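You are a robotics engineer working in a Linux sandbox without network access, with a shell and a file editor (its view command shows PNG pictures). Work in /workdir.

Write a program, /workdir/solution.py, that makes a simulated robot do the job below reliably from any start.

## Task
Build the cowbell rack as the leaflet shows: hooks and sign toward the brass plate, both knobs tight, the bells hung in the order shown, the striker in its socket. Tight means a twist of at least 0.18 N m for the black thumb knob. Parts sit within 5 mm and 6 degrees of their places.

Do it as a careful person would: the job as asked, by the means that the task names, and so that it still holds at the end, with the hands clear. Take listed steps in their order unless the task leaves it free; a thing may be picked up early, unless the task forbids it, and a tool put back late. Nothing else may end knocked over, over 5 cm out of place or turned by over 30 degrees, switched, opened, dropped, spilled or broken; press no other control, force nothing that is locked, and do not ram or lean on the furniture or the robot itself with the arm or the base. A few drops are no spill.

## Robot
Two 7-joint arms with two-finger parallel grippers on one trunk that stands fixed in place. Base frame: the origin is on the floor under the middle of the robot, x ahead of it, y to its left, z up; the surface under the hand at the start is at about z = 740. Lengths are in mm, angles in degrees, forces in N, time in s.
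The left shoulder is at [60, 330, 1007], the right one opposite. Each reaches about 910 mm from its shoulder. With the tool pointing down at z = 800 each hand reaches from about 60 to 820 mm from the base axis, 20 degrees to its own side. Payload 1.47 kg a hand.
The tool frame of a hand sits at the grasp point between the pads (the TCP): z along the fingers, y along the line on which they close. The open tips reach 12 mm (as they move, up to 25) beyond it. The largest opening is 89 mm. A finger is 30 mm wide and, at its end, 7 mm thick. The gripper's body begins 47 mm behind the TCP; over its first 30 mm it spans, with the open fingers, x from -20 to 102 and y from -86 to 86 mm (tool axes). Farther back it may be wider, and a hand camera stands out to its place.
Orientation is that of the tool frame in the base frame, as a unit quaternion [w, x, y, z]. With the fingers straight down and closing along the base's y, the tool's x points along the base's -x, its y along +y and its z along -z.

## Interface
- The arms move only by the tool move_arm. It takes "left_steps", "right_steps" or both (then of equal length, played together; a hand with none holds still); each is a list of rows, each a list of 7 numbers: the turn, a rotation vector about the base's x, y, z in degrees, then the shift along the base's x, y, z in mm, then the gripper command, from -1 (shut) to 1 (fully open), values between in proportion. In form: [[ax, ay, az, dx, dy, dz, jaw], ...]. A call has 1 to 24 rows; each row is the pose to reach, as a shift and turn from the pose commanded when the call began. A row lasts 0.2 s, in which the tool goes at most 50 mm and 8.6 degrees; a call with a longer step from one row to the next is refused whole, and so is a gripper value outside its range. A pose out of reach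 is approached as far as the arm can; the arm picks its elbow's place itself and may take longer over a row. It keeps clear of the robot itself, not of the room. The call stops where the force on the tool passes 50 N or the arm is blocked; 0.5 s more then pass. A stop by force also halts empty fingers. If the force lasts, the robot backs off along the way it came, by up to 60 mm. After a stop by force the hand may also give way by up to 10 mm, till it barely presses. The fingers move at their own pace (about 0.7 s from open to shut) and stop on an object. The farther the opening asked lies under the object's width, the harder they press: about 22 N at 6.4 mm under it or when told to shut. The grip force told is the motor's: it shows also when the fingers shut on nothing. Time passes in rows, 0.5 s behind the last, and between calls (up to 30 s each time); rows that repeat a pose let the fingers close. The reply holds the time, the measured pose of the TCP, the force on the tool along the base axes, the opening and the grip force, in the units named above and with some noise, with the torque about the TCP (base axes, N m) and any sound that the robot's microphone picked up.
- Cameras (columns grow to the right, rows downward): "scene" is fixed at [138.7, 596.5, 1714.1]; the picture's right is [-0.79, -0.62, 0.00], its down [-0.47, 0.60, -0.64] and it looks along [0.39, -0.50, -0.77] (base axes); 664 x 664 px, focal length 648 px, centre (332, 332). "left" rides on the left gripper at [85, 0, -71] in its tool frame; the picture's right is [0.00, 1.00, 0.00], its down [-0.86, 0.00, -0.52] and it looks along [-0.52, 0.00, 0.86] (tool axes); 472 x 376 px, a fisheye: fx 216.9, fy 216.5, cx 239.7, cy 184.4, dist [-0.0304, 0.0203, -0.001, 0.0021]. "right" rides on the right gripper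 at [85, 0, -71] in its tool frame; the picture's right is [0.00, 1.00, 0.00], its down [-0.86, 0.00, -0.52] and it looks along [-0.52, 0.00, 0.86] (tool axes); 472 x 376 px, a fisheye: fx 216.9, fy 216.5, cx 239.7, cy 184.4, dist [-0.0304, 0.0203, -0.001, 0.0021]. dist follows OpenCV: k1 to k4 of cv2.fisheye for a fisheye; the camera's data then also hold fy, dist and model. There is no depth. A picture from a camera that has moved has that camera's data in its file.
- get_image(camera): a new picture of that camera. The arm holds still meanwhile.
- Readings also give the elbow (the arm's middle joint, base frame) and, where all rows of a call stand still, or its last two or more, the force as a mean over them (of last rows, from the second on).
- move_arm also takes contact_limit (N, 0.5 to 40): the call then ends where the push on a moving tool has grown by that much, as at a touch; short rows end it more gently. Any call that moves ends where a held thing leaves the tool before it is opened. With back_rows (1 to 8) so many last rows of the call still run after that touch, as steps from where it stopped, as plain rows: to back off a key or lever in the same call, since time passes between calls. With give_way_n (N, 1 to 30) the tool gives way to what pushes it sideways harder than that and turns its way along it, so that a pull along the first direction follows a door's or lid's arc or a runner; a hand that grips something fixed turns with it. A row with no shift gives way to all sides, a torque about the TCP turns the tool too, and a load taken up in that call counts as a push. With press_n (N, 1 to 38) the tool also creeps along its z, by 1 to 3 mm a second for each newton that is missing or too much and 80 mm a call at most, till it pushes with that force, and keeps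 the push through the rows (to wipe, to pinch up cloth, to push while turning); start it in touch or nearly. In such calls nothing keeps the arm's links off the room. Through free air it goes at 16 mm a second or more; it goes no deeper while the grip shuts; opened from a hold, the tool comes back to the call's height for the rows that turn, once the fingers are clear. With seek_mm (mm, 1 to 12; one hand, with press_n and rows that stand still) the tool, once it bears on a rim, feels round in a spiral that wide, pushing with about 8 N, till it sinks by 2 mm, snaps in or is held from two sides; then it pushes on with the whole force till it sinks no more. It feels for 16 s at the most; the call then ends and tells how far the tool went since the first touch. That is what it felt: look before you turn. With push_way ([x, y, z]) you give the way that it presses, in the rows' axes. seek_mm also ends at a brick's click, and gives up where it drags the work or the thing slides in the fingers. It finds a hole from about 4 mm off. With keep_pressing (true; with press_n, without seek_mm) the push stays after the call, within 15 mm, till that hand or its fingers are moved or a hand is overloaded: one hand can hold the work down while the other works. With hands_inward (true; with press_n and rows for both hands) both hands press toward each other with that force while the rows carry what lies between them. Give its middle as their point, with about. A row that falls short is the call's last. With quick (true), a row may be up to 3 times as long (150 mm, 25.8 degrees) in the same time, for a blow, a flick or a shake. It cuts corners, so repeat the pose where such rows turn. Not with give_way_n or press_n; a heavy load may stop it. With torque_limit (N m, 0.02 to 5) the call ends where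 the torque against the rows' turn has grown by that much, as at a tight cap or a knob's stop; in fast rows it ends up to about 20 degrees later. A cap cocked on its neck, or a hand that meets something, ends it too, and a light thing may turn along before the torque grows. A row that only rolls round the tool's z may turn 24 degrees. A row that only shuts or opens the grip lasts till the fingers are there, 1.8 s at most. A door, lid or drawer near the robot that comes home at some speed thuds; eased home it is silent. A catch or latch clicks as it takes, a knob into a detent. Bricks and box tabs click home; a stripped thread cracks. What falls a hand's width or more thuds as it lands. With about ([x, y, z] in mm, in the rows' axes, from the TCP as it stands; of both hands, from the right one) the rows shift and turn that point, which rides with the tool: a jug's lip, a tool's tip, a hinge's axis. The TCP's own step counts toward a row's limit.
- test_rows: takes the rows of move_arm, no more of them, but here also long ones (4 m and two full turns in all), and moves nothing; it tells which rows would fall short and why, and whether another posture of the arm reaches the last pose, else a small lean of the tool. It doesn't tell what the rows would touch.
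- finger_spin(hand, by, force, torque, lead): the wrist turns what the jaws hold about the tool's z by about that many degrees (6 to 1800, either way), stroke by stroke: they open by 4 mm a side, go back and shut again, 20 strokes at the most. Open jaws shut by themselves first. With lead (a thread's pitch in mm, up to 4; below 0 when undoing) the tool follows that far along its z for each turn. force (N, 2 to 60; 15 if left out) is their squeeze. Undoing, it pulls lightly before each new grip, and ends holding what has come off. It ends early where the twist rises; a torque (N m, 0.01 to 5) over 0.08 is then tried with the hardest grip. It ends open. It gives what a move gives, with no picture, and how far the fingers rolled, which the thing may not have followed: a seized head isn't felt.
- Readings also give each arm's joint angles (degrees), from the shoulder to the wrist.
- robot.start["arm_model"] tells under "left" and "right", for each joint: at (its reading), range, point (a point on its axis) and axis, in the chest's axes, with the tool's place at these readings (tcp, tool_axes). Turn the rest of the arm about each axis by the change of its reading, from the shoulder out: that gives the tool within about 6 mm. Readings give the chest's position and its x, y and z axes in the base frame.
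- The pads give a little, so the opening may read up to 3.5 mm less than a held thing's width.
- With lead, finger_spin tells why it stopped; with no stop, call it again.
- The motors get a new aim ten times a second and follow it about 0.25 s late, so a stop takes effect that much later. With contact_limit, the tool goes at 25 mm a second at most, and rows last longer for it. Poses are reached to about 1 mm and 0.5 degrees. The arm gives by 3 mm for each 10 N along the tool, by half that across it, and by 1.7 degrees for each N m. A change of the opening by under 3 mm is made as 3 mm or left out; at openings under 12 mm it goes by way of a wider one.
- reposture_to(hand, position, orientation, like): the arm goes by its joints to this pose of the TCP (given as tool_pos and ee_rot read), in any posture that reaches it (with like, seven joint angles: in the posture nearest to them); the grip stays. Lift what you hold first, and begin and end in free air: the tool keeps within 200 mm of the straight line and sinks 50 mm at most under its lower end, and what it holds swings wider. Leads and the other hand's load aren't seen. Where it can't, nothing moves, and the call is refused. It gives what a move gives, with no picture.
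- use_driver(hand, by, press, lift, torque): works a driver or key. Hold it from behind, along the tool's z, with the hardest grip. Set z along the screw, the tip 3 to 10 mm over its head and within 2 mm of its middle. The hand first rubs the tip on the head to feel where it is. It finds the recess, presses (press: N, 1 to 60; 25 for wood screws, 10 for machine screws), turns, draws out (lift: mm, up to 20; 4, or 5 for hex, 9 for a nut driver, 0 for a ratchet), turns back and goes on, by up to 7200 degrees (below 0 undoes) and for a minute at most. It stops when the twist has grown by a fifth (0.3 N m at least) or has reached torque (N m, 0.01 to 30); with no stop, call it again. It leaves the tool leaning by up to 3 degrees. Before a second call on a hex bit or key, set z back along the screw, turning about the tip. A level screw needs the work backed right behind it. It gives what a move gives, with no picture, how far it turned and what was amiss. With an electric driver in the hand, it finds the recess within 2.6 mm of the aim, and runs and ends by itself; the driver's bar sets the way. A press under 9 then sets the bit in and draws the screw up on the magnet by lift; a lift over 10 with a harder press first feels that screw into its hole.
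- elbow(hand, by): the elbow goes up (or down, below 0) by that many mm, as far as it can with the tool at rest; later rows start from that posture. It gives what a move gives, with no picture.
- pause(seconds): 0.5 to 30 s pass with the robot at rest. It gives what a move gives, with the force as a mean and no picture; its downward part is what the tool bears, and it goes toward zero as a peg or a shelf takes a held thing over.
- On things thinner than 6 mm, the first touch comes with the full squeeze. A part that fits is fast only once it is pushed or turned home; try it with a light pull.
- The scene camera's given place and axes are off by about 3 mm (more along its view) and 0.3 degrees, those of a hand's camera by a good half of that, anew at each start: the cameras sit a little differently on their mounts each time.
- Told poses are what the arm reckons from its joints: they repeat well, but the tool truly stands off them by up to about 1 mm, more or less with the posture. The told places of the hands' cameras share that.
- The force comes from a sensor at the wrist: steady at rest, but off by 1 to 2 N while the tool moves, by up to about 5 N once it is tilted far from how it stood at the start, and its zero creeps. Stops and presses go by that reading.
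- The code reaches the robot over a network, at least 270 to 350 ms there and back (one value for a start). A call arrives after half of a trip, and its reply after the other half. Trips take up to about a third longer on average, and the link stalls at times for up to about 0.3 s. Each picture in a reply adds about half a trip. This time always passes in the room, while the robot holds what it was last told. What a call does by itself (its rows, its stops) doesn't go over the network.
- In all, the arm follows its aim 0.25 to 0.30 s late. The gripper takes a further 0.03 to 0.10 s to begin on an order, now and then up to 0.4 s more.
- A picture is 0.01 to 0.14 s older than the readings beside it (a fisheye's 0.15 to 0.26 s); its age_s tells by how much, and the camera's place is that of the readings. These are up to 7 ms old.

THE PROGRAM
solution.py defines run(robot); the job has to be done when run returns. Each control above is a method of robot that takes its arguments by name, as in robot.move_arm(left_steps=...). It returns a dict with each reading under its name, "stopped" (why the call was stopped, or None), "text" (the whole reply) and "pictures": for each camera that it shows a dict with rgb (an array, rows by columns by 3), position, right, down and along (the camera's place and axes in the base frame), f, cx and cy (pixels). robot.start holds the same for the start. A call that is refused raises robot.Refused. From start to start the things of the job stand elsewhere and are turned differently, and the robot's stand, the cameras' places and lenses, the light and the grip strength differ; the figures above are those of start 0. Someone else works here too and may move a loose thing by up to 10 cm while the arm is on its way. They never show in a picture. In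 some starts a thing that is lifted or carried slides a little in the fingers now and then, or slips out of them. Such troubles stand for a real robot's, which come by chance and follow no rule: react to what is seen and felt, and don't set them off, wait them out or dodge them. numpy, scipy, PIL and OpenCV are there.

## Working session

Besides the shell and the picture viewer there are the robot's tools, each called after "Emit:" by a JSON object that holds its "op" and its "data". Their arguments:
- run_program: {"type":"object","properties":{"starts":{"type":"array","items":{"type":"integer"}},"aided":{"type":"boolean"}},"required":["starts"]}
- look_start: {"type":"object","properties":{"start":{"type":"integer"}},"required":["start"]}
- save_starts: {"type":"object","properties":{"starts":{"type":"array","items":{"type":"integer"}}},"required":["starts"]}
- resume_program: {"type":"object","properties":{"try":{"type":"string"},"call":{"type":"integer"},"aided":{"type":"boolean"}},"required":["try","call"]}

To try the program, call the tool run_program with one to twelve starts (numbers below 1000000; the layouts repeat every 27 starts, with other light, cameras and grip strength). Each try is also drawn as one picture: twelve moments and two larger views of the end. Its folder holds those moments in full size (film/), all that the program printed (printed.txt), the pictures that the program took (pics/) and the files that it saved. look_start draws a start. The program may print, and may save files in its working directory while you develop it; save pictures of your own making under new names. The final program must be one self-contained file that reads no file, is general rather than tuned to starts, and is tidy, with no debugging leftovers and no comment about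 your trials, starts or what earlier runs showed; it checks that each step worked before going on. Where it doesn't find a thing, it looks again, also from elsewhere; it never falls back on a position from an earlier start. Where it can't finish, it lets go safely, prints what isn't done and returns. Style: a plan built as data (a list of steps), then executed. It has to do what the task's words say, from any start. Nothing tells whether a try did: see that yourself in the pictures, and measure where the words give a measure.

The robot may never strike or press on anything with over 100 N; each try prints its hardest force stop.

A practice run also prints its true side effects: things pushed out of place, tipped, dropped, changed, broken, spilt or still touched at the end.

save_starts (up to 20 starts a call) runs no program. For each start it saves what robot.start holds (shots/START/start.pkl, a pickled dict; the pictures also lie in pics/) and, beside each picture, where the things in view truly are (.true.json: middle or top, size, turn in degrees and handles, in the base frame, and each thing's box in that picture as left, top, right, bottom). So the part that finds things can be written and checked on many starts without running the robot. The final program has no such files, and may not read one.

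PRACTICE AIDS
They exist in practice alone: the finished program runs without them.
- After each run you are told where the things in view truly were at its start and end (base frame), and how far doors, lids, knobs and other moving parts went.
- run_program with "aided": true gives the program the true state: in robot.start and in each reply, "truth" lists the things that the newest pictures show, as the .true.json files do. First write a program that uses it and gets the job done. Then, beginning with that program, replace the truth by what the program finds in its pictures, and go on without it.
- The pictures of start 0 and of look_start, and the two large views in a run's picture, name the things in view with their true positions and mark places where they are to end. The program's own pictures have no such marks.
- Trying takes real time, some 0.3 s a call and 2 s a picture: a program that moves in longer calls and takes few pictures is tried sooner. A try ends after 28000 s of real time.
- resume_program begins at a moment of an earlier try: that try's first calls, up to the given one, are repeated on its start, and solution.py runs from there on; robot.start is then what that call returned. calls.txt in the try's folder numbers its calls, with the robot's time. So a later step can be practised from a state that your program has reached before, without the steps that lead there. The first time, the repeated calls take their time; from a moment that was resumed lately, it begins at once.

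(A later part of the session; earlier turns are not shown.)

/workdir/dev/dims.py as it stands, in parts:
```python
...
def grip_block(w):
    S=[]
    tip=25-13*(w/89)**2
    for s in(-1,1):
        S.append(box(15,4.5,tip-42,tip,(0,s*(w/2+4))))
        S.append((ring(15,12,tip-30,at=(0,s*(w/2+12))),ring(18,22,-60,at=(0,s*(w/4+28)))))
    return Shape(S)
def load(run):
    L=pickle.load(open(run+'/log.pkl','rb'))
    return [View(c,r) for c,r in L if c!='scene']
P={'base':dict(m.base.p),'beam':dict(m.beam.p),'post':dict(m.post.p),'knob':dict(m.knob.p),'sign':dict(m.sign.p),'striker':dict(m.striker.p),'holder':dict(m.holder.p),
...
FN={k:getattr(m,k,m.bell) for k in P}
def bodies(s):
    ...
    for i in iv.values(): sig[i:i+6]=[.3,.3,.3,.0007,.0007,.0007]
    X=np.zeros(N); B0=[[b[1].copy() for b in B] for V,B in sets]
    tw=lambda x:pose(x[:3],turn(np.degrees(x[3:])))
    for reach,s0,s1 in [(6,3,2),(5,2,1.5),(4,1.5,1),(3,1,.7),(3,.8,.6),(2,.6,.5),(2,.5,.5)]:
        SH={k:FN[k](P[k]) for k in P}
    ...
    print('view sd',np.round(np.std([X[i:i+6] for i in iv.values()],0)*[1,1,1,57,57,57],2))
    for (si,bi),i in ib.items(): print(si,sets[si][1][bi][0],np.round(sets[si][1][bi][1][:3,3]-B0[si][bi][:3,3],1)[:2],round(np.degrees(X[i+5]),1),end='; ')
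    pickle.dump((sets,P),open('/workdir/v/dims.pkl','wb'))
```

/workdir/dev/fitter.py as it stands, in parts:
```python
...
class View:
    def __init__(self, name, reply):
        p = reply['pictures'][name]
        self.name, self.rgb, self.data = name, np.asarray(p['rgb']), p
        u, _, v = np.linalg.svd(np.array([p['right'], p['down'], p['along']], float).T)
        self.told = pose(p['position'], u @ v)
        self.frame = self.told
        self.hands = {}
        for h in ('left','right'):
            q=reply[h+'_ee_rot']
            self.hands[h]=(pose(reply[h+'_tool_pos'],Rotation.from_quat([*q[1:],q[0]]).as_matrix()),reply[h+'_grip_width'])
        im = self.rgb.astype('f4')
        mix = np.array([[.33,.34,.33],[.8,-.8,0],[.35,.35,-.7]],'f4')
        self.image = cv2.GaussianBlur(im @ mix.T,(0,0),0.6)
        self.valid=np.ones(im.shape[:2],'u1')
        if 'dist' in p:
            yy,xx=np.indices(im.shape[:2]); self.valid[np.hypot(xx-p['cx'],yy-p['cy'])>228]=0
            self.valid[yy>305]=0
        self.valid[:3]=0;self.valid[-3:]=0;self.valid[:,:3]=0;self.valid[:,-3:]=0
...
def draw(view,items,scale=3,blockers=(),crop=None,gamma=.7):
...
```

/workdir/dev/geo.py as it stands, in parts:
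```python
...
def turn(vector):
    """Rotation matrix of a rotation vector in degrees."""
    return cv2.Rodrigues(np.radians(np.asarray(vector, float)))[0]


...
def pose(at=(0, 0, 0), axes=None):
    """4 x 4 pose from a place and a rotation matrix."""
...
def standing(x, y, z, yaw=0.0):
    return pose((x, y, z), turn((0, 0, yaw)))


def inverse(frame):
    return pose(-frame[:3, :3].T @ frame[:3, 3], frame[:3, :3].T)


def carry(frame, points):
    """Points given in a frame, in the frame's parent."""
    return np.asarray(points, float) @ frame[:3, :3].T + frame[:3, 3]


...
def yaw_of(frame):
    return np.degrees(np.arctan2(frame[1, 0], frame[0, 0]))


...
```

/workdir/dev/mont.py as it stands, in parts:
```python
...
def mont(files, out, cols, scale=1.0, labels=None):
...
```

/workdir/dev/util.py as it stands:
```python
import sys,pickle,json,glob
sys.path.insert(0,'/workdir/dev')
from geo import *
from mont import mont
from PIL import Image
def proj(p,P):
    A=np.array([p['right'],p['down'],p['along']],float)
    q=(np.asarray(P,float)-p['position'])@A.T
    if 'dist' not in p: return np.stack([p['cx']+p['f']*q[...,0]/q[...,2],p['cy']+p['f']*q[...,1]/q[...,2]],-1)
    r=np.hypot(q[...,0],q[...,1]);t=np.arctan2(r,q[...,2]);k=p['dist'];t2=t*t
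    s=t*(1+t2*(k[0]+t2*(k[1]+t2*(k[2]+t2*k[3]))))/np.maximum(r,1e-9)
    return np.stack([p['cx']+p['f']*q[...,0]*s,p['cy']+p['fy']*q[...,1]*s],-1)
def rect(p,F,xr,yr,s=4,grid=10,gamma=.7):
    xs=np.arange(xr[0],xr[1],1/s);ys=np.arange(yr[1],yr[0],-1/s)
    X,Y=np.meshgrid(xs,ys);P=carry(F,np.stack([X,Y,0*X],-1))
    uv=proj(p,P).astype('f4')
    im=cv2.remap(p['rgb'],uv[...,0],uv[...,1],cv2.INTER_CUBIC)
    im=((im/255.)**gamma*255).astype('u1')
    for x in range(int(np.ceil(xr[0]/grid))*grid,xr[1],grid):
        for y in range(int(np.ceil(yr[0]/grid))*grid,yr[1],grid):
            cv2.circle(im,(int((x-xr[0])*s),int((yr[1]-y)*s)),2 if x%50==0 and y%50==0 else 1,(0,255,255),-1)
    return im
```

```bash
cd /workdir/dev; python3 - <<'E'
import re
s=open('fitter.py').read()
s=s.replace("""        for h in ('left','right'):
            q=reply[h+'_ee_rot']
            self.hands[h]=(pose(reply[h+'_tool_pos'],Rotation.from_quat([*q[1:],q[0]]).as_matrix()),reply[h+'_grip_width'])
""","""        self.hands[name]=(self.told@inverse(pose((85,0,-70.5),np.array([[0,1,0],[-.8563,0,-.5165],[-.5165,0,.8563]]).T)),89)
""")
open('fitter.py','w').write(s)
s=open('dims.py').read()
s=s.replace("return [View(c,r) for c,r in L if c!='scene']","return [View(c,r) for i,(c,r) in enumerate(L) if c!='scene' and not (26<=i<=33 or i>=50)]")
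open('dims.py','w').write(s)
E
time python3 dims.py
cat > showfit.py <<'E'
from dims import *
sets,P=pickle.load(open('/workdir/v/dims.pkl','rb'))
ims=[]
for a in sys.argv[1:]:
    k,si,*vs=a.split(',');V,B=sets[int(si)]
    for vi in vs:
        v=V[int(vi)];T,w=v.hands[v.name]
        it=[(FN[n](P[n]),F) for n,F in B if n in k.split('+')]
        ims.append(draw(v,it,5,[(grip_block(w),T,2.)],crop=(640,560)))
mont(ims,'/workdir/v/a.png',3)
E
python3 showfit.py green,1,0,2 red,1,8,9,10 knob,1,38 beam,1,24 beam,0,9,8
```

```text
6 1.3003911444562801 28996.979161980522
5 0.969552203398695 28178.38761506485
4 0.652215630538736 26779.33328234847
3 0.4703506421615823 25360.434935761183
3 0.417300170972145 24620.17970654159
2 0.3640911947945303 23613.888273049924
2 0.36129637934965503 23621.255104648586
base hx=194.8 hy=62.1 t=18.4 so=15.3 si=13.1 h=49.2 sx=168.2 sy=22.4 rx=173.2 ry=-43.7 rh=47.3 ro=10.9 ri=8.2 bx=45.2 bw=8.2 by=-51.7 bt=1.4
beam hx=189.9 hy=14.0 t=17.4 ox=76.1 oy=12.1 h=26.4 ix=71.2 iy=7.5 sx=168.0 hr=3.7 px=36.6 z0=12.9 cy=23.0 cr=1.3 r=0.6 y1=48.4 z1=7.7 y2=52.5 z2=17.5
post a=10.9 h=149.3 top=175.9 r=2.9
knob r=14.0 r1=13.9 r2=7.4? h=15.4 top=21.9?
sign a=69.8 b=6.0 h=49.0 lx=70.4 l0=0.1? l1=48.9
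striker r=6.2 h0=83.7? h1=88.8 h2=102.3 top=103.1 R=11.4 R0=7.3? R1=11.0
holder a=89.8 b=29.9 t=10.3 so=17.0 h=34.6 sx=59.8 ro=12.5
red a0=31.0 b0=21.2 c0=5.2 a1=22.5 b1=14.0 c1=4.2 h=55.0 t=1.0 w=5.0 lx0=12.3 lx=12.2 lh=73.7 top=82.4
yellow a0=27.7 b0=19.0 c0=5.4 a1=20.2 b1=12.5 c1=4.2 h=48.9 t=1.1 w=5.0 lx0=12.2 lx=12.2 lh=67.6 top=76.3
green a0=24.3 b0=16.5 c0=5.0 a1=17.6 b1=10.8 c1=4.1 h=42.9 t=1.1 w=4.8 lx0=12.2 lx=12.2 lh=61.7 top=70.2
white a0=21.4 b0=14.6 c0=5.0 a1=16.0 b1=9.8 c1=3.9 h=38.0 t=1.3 w=5.2 lx0=12.4 lx=12.2 lh=56.8 top=65.4
(0, 'left') [-1.48 -0.09  0.17] [-0.12  0.05  0.04]
(0, 'right') [ 0.83 -0.56 -1.77] [-0.3   0.3  -0.03]
(1, 'left') [0.33 0.74 1.86] [-0.28  0.26  0.05]
(1, 'right') [-0.88 -0.72  0.15] [-0.03  0.14  0.23]
view sd [0.14 0.2  0.27 0.02 0.02 0.02]
0 base [ 0.3 -0.5] 0.5; 0 post [-0.1 -0.8] -0.2; 0 post [-0.6 -1.1] -0.3; 0 beam [-0.4 -0.6] 0.5; 0 sign [ 0.2 -0.8] -0.3; 0 red [ 0.3 -0.8] -0.3; 0 yellow [-0.3 -1.5] 0.3; 0 green [-0.5 -1.6] -0.9; 0 white [ 0.5 -0.6] -0.2; 0 striker [ 0.2 -1.5] 0.0; 0 holder [ 0.3 -1.3] 0.1; 0 knob [-0.3 -1.7] 0.0; 0 knob [-0.2 -0.4] 0.0; 1 base [0.6 0.1] -0.4; 1 post [ 0.8 -0.1] 1.6; 1 post [0.2 0.2] 0.7; 1 beam [ 1.1 -0.1] -0.0; 1 sign [0.9 0.9] -0.0; 1 red [ 0.8 -0.6] -0.1; 1 yellow [ 0.3 -0.4] -0.0; 1 green [ 0.4 -0. ] -0.6; 1 white [ 0.7 -0.4] -0.1; 1 striker [0.6 0.1] -0.0; 1 knob [0.4 0.6] 0.0; 1 knob [1.  0.1] -0.0; 1 holder [0.6 0.2] 0.4; 
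real	0m10.230s
user	0m11.282s
sys	0m0.648s
```

View /workdir/v/a.png

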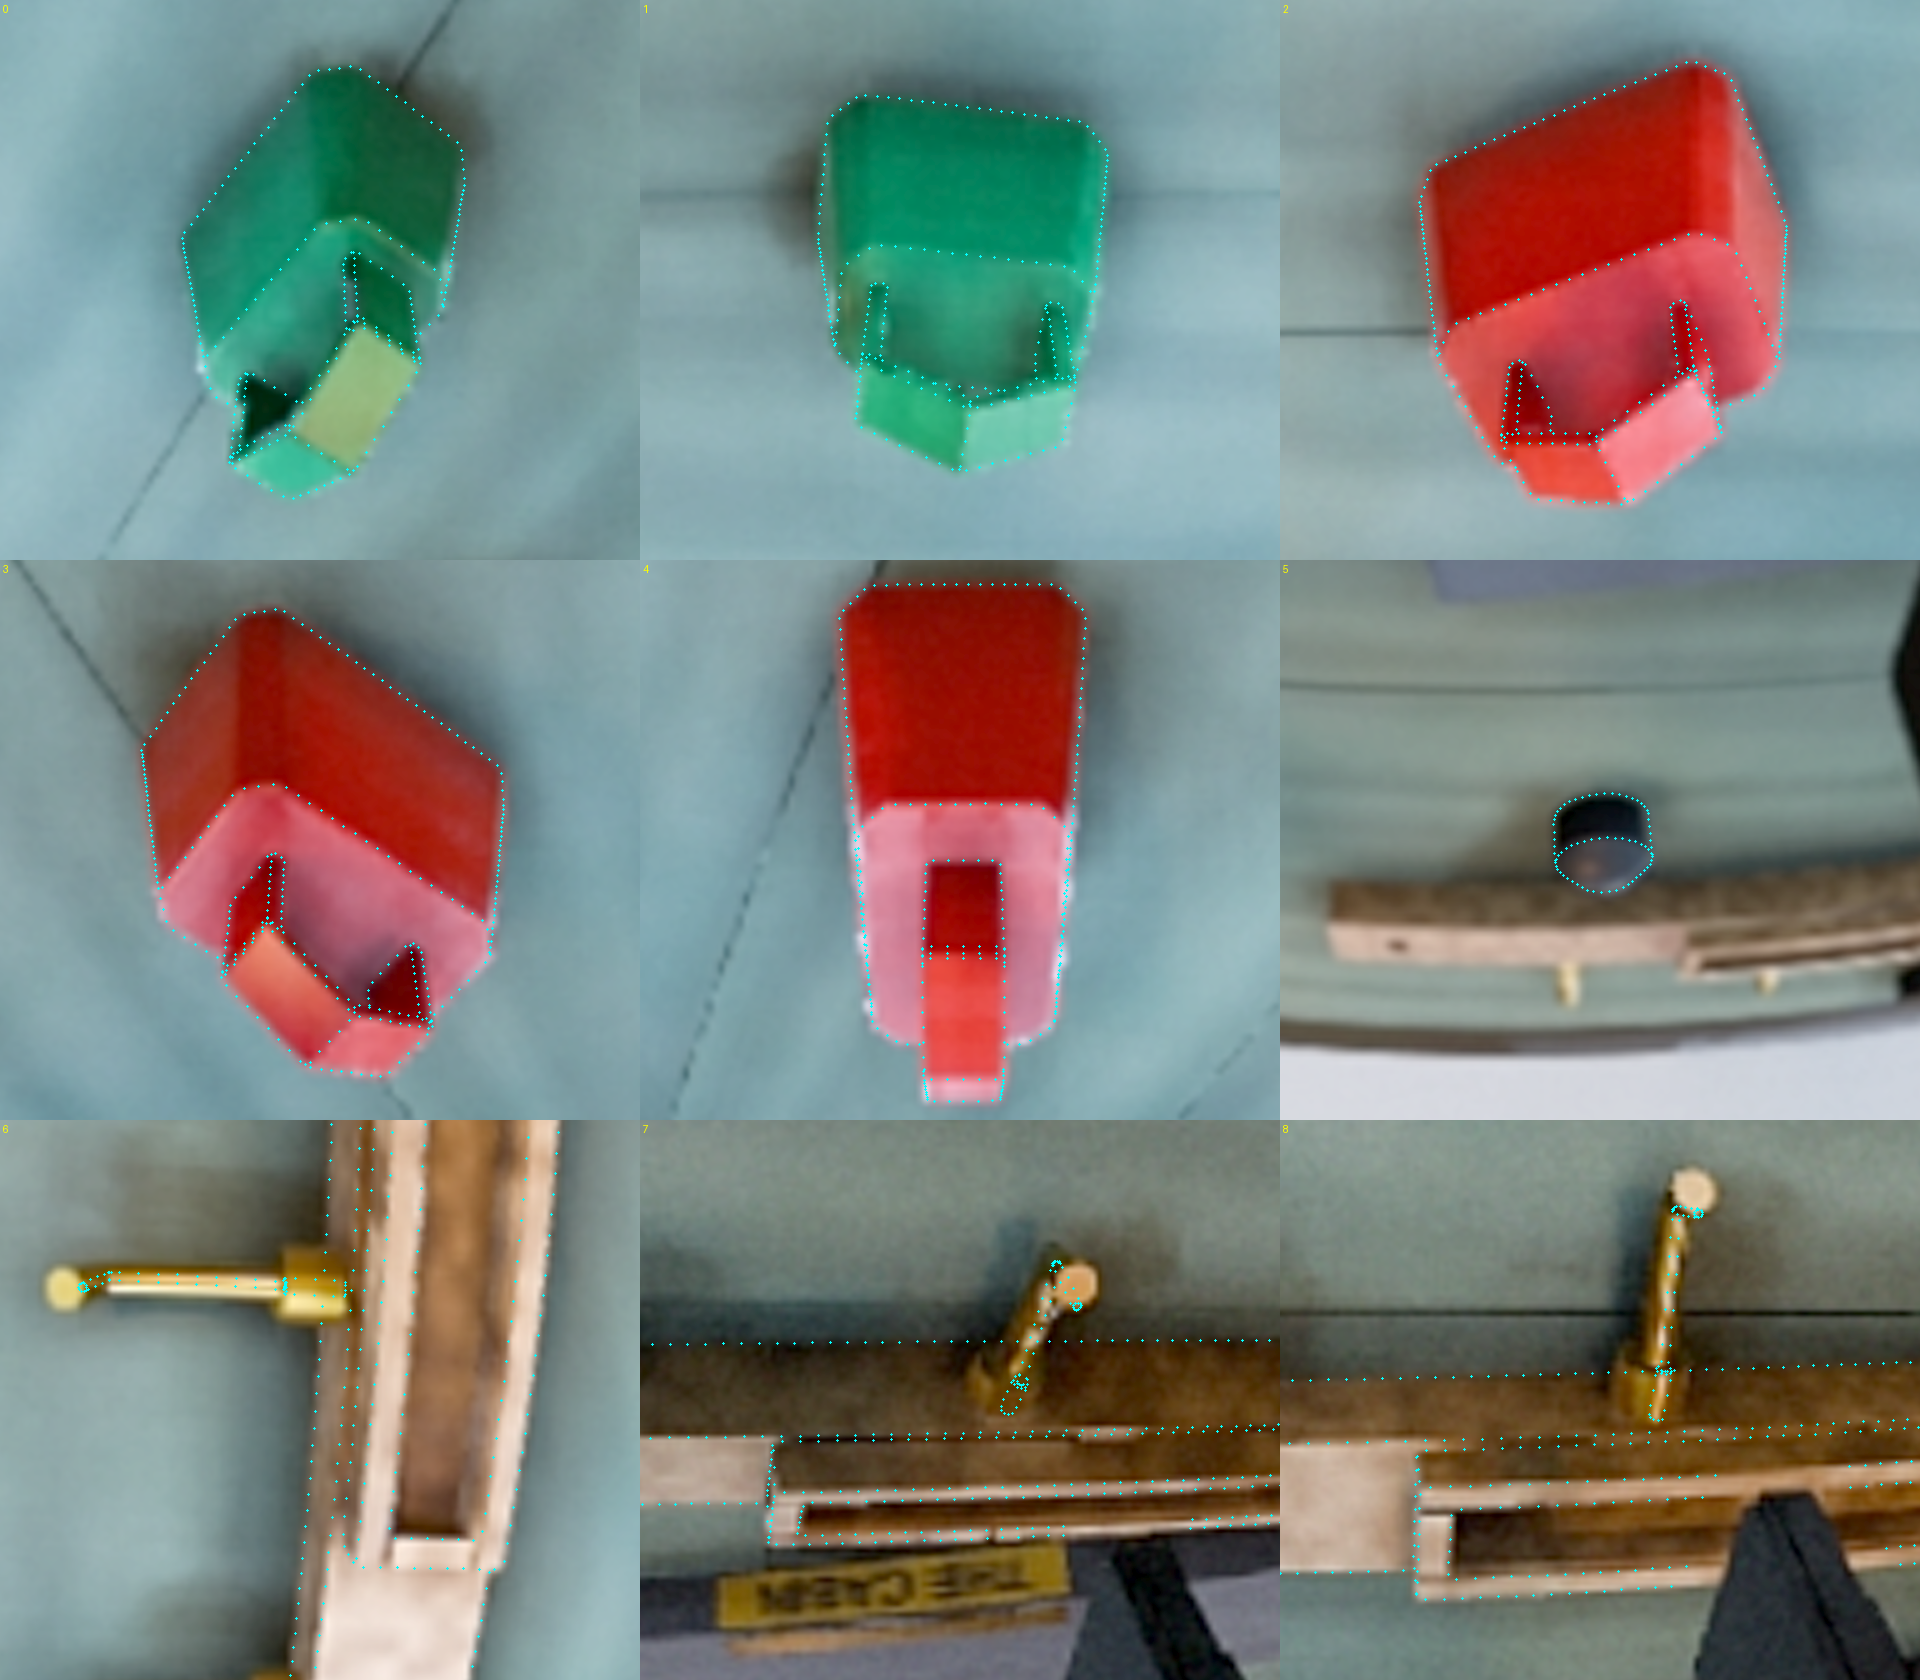

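```bash
cd /workdir/dev; python3 - <<'E'
s=open('dims.py').read()
s=s.replace("    X=np.zeros(N);","""    for k,v in {('beam','r'):2.5,('beam','cr'):5,('beam','z0'):9,('beam','z1'):9,('beam','y1'):54.5,('beam','y2'):54.5,('beam','t'):18,('beam','h'):27,('base','h'):50,('post','top'):177,('sign','h'):50,('red','top'):83,('striker','top'):106,('holder','h'):40,('knob','top'):22,('holder','t'):12}.items():
        P[k[0]][k[1]]=P0[k[0]][k[1]]=v; sig[ip[k]]=1e-3
    P0['beam']['z2']=P['beam']['z2']=19;P0['knob']['h']=P['knob']['h']=16; P0['sign'].update(lx=66,l0=12,l1=46);P['sign'].update(P0['sign'])
    for i in ib.values(): sig[i+2]=.5
    X=np.zeros(N);""")
s=s.replace("[(6,3,2),(5,2,1.5),(4,1.5,1),","[(5,2,1.5),(4,1.5,1),").replace("[:2],round",",round")
open('dims.py','w').write(s)
E
sed -i 's/^OFF=0.0/OFF=-0.5/' fitter.py; python3 dims.py | tail -20; python3 showfit.py beam,1,24,20 beam,0,9 base,1,11,12 sign,1,34 post+striker+holder,1,29,27 knob,1,36
```

```text
3 0.4214876420831804 24558.09339511102
2 0.36893802953968247 23511.94240852853
2 0.36696056125762544 23521.922900091184
base hx=194.8 hy=62.1 t=18.9 so=15.3 si=13.1 h=50.0 sx=168.2 sy=22.4 rx=173.2 ry=-43.7 rh=47.8 ro=10.9 ri=8.2 bx=45.3 bw=8.2 by=-51.8 bt=1.4
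beam hx=190.1 hy=14.0 t=18.0 ox=76.1 oy=12.1 h=27.0 ix=71.2 iy=7.5 sx=168.1 hr=3.7 px=37.0 z0=9.0 cy=23.2 cr=5.0 r=2.5 y1=54.5 z1=9.0 y2=54.5 z2=15.6
post a=11.0 h=150.1 top=177.0 r=2.9
knob r=13.8 r1=14.0 r2=7.8 h=15.9 top=22.0
sign a=69.8 b=5.9 h=50.0 lx=63.9 l0=1.0? l1=49.6
striker r=6.2 h0=84.2? h1=89.5? h2=102.9? top=106.0 R=11.4 R0=7.2? R1=8.4?
holder a=89.7 b=29.8 t=12.0 so=16.8 h=40.0 sx=59.7 ro=8.6
red a0=30.9 b0=21.1 c0=5.0 a1=22.6 b1=14.0 c1=4.2 h=55.4 t=1.0 w=5.0 lx0=12.3 lx=12.2 lh=74.1 top=83.0
yellow a0=27.7 b0=19.0 c0=5.4 a1=20.2 b1=12.5 c1=4.3 h=48.7 t=1.1 w=5.0 lx0=12.2 lx=12.2 lh=67.4 top=76.1
green a0=24.2 b0=16.5 c0=5.0 a1=17.6 b1=10.8 c1=4.1 h=43.2 t=1.1 w=4.8 lx0=12.2 lx=12.2 lh=62.0 top=70.5
white a0=21.5 b0=14.7 c0=5.1 a1=16.0 b1=9.8 c1=4.0 h=37.8 t=1.3 w=5.2 lx0=12.4 lx=12.2 lh=56.6 top=65.2
(0, 'left') [-1.47 -0.12 -0.97] [-0.07 -0.08 -0.  ]
(0, 'right') [ 0.68 -0.53 -2.21] [-0.2   0.22 -0.03]
(1, 'left') [0.28 1.06 1.36] [-0.14  0.12  0.02]
(1, 'right') [-0.96 -0.46 -0.3 ] [0.11 0.02 0.24]
view sd [0.14 0.2  0.27 0.02 0.01 0.02]
0 base [ 0.3 -0.4  0.2] 0.4; 0 post [-0.1 -0.9 -0.1] -0.1; 0 post [-0.4 -1.1  0.1] -0.3; 0 beam [-0.4 -0.6 -0.4] 0.5; 0 sign [ 0.1 -0.8  0.1] -0.3; 0 red [ 0.4 -0.8 -0.1] -0.2; 0 yellow [-0.3 -1.5  0.5] 0.3; 0 green [-0.6 -1.7 -0.3] -0.9; 0 white [ 0.7 -0.5  0.6] -0.2; 0 striker [ 0.2 -1.6  0.1] 0.0; 0 holder [ 0.4 -1.2 -0.2] 0.1; 0 knob [-0.5 -1.5 -0.1] 0.0; 0 knob [-0.2 -0.3 -0.1] 0.0; 1 base [0.6 0.1 0.1] -0.4; 1 post [ 0.8  0.  -0.2] 1.6; 1 post [ 0.2  0.2 -0.2] 0.7; 1 beam [ 1.2 -0.1 -0.1] -0.0; 1 sign [ 0.8  1.  -0.3] -0.0; 1 red [ 0.8 -0.6  0.2] -0.1; 1 yellow [ 0.3 -0.4  0.7] -0.0; 1 green [ 0.4 -0.1  0.2] -0.5; 1 white [ 0.7 -0.5  0.6] -0.1; 1 striker [0.6 0.2 0. ] -0.0; 1 knob [ 0.3  0.6 -0.3] -0.0; 1 knob [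 1.   0.2 -0.2] 0.0; 1 holder [ 0.6  0.3 -0.6] 0.4; 
```

View /workdir/v/a.png

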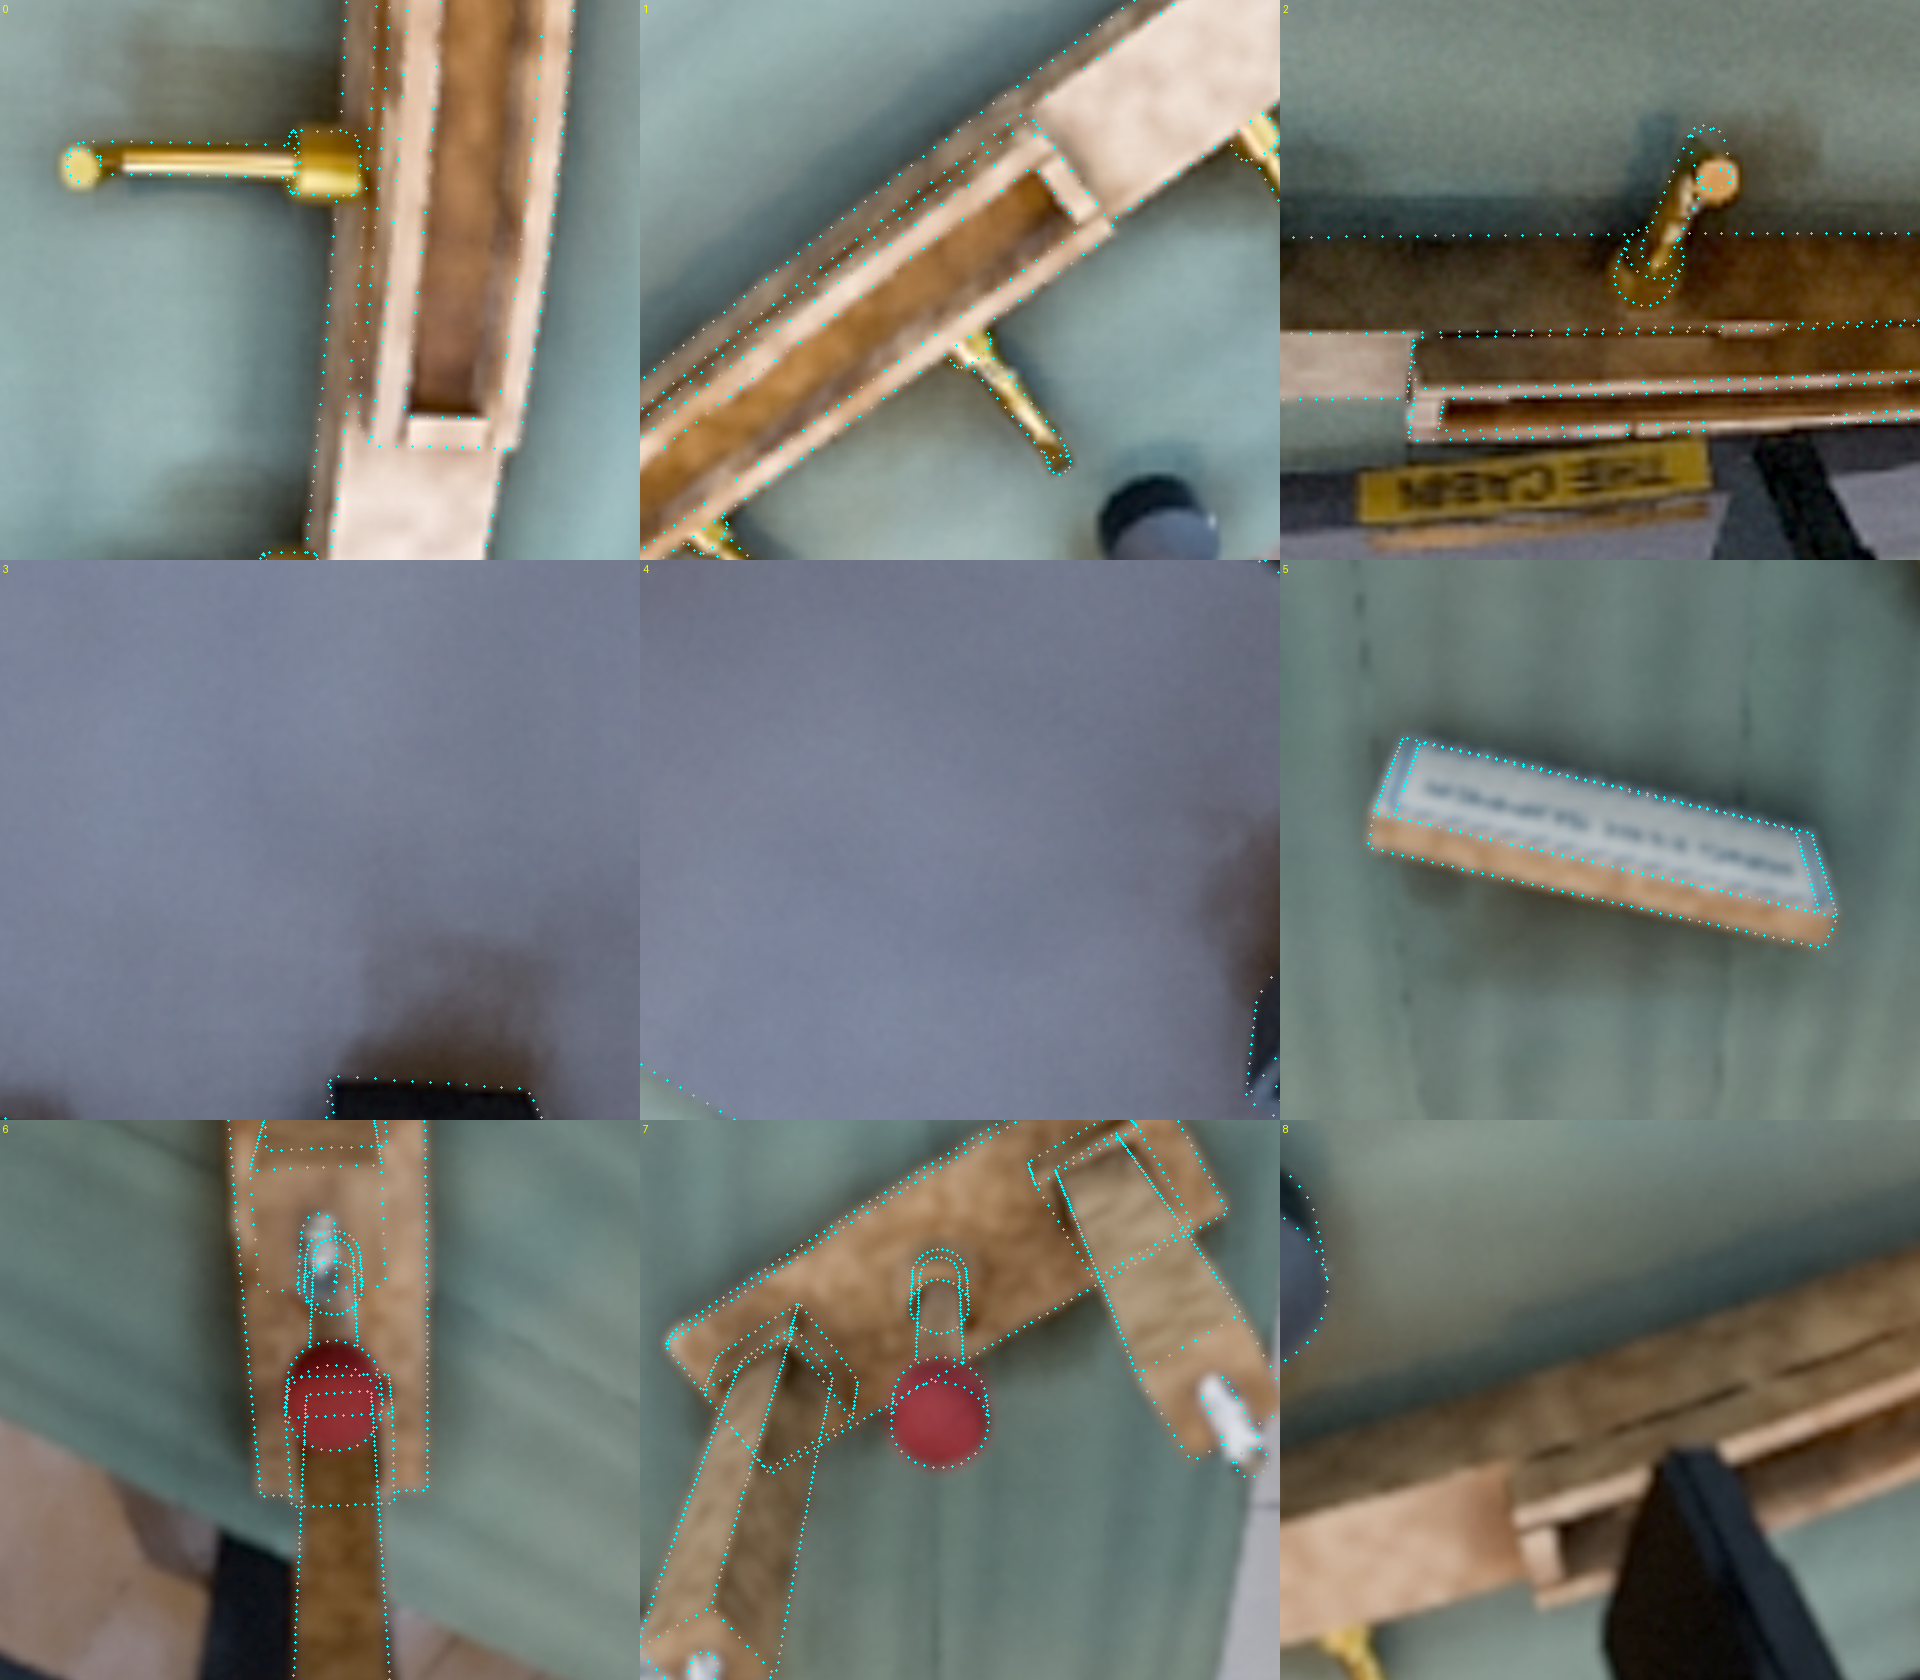

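```bash
cd /workdir
cd dev; python3 - <<'E'
from dims import *
def D(p,z,sy,tilt=0):
    S=np.array([60,sy,1007]);r=np.hypot(*(p[:2]-S[:2]));t=np.radians(tilt)
    Q=np.array([r-246*np.sin(t),z+246*np.cos(t)-1007]);ax=np.array([np.sin(t),-np.cos(t)])
    h=Q@ax;rho=np.sqrt(Q@Q-h*h);return np.hypot(rho-76,h)
def mt(p,z,sy):
    for t in range(0,90,5):
        if D(p,z,sy,t)<638: return t
    return 99
for s in range(27):
    B=bodies(s);F=[f for k,f in B if k=='base'][0]
    a=sorted([carry(F,[x,22,0]) for x in(-168,168)],key=lambda p:-p[1])
    mid=carry(F,[0,22,0])
    o=f"{s:2d} {'F' if yaw_of(F)>0 else ' '} knobL {D(a[0],940,330)-638:4.0f} R {D(a[1],940,-330)-638:4.0f} | post tilt LL{mt(a[0],900,330):3d} LR{mt(a[1],900,330):3d} | mid L{mt(mid,960,330):3d} R{mt(mid,960,-330):3d} | strk L{mt(carry(F,[173,-44,0]),850,330):3d} R{mt(carry(F,[173,-44,0]),850,-330):3d} | hooks"
    for x in(-111,-37,37,111): o+=f" {mt(carry(F,[x,-16,0]),930,330)}/{mt(carry(F,[x,-16,0]),930,-330)}"
    o+=' | pick '+' '.join(f"{k[:2]}{mt(f[:3,3],z,330)}/{mt(f[:3,3],z,-330)}" for k,f in B for z in [dict(post=890,knob=765,sign=790).get(k,815)] if k in('post','knob','red','yellow','green','white','sign') and (k=='post' or min(mt(f[:3,3],z,330),mt(f[:3,3],z,-330))>0))
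    print(o)
L=pickle.load(open('/workdir/runs/003_start0/log.pkl','rb'))
p=L[6][1]['pictures']['right']
ims=[]
for i in (5,6):
    p=L[i][1]['pictures']['right']
    F=standing(947,-13,740,-87)@pose((0,-96.5,0),turn((58,0,0)))
    ims.append(rect(p,F,(-10,220),(-10,120),s=7,grid=1000))
Image.fromarray(np.vstack(ims)).save('/workdir/v/a.png')
E
```

```text
 0   knobL  -71 R   15 | post tilt LL  0 LR 35 | mid L 10 R 10 | strk L 20 R  0 | hooks 0/10 0/5 5/0 15/0 | pick po0/35 po0/99 kn5/99
 1   knobL   79 R  130 | post tilt LL 20 LR 99 | mid L 40 R 45 | strk L 99 R 15 | hooks 15/45 25/35 35/30 50/25 | pick po0/35 po0/99
 2   knobL  -59 R  -28 | post tilt LL  0 LR 35 | mid L 10 R  5 | strk L 25 R  0 | hooks 0/0 0/0 10/0 20/0 | pick po0/10 po0/40 gr99/15
 3 F knobL  -91 R  -50 | post tilt LL  0 LR 35 | mid L  5 R  0 | strk L  0 R 20 | hooks 30/0 15/0 5/5 0/10 | pick po0/35 po10/99
 4   knobL   92 R  -14 | post tilt LL 20 LR 99 | mid L 45 R 10 | strk L 99 R  0 | hooks 20/10 30/0 40/0 60/0 | pick po0/15 po0/35
 5   knobL   33 R  -72 | post tilt LL 10 LR 25 | mid L 15 R 10 | strk L 10 R  0 | hooks 0/15 5/5 10/0 15/0 | pick po0/20 po0/45
 6   knobL -137 R  -59 | post tilt LL  0 LR  0 | mid L  0 R 10 | strk L  0 R  0 | hooks 0/20 0/5 0/0 0/0 | pick po0/35 po0/99
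 7   knobL  -15 R  -70 | post tilt LL  0 LR 50 | mid L 20 R  0 | strk L 35 R  0 | hooks 0/0 5/0 15/0 30/0 | pick po0/20 po0/35 wh99/20
 8   knobL   34 R    1 | post tilt LL 10 LR 99 | mid L 35 R  5 | strk L 99 R  0 | hooks 10/0 20/0 35/0 55/0 | pick po0/0 po0/10
 9   knobL  -59 R   87 | post tilt LL  0 LR 35 | mid L 10 R 25 | strk L 25 R  5 | hooks 0/25 0/20 10/15 20/15 | pick po0/35 po0/99 gr99/5
10   knobL   88 R   45 | post tilt LL 20 LR 99 | mid L 40 R 25 | strk L 60 R  0 | hooks 20/25 25/15 35/10 50/5 | pick po0/0 po0/5
11 F knobL    3 R -125 | post tilt LL  0 LR 25 | mid L 10 R  0 | strk L 15 R 25 | hooks 30/0 20/0 15/5 10/15 | pick po0/5 po0/30
12   knobL    3 R  -86 | post tilt LL  0 LR 15 | mid L  5 R  5 | strk L  0 R  0 | hooks 0/20 0/5 0/0 5/0 | pick po0/45 po0/99
13   knobL  -62 R  -52 | post tilt LL  0 LR 15 | mid L  0 R 10 | strk L  0 R  0 | hooks 0/15 0/5 0/0 0/0 | pick po0/55 po0/99
14   knobL  -93 R -100 | post tilt LL  0 LR 10 | mid L  0 R  0 | strk L  0 R  0 | hooks 0/5 0/0 0/0 0/0 | pick po0/35 po0/99 kn10/15
15   knobL  -46 R    4 | post tilt LL  0 LR 35 | mid L 10 R 15 | strk L 20 R  0 | hooks 0/15 0/5 5/0 15/0 | pick po0/35 po0/99 gr99/10
16   knobL  -95 R  -62 | post tilt LL  0 LR  5 | mid L  0 R 10 | strk L  0 R  0 | hooks 0/15 0/5 0/0 0/0 | pick po0/45 po0/99 kn5/99
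17   knobL  119 R  -41 | post tilt LL 30 LR 99 | mid L 60 R  0 | strk L 99 R  0 | hooks 25/0 35/0 50/0 99/0 | pick po0/0 po0/5 kn15/45
18 F knobL -134 R  -40 | post tilt LL  0 LR 20 | mid L  0 R  0 | strk L  0 R 20 | hooks 20/0 5/5 0/5 0/10 | pick po0/20 po0/40
19   knobL   43 R   -7 | post tilt LL 10 LR 99 | mid L 35 R  5 | strk L 99 R  0 | hooks 10/5 20/0 30/0 45/0 | pick po0/10 po5/40 re99/35 kn30/35
20 F knobL -119 R  -62 | post tilt LL  0 LR 10 | mid L  0 R  5 | strk L  0 R 35 | hooks 10/0 0/5 0/15 0/20 | pick po0/30 po0/50 kn25/99
21 F knobL   58 R -123 | post tilt LL 15 LR 40 | mid L 25 R  0 | strk L 30 R 30 | hooks 40/0 35/0 30/5 25/15 | pick po0/10 po0/40 kn10/99 kn5/30
22   knobL  -32 R   -4 | post tilt LL  0 LR 20 | mid L  5 R 20 | strk L  5 R  0 | hooks 0/25 0/15 0/5 5/0 | pick po0/99 po20/99
23   knobL -100 R  -40 | post tilt LL  0 LR 10 | mid L  0 R 10 | strk L  0 R  0 | hooks 0/15 0/5 0/0 0/0 | pick po0/99 po5/99 re20/10
24   knobL  -12 R  -15 | post tilt LL  0 LR 25 | mid L 10 R 15 | strk L 10 R  0 | hooks 0/25 0/15 5/5 10/0 | pick po0/35 po0/99 gr99/10
25   knobL   -4 R  -44 | post tilt LL  0 LR 25 | mid L 10 R 10 | strk L 10 R  0 | hooks 0/20 0/5 5/0 10/0 | pick po0/35 po0/99 gr45/35
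26 F knobL  -66 R  -64 | post tilt LL  0 LR 20 | mid L  0 R  5 | strk L  0 R 35 | hooks 20/0 10/5 5/10 0/20 | pick po0/20 po0/60
```

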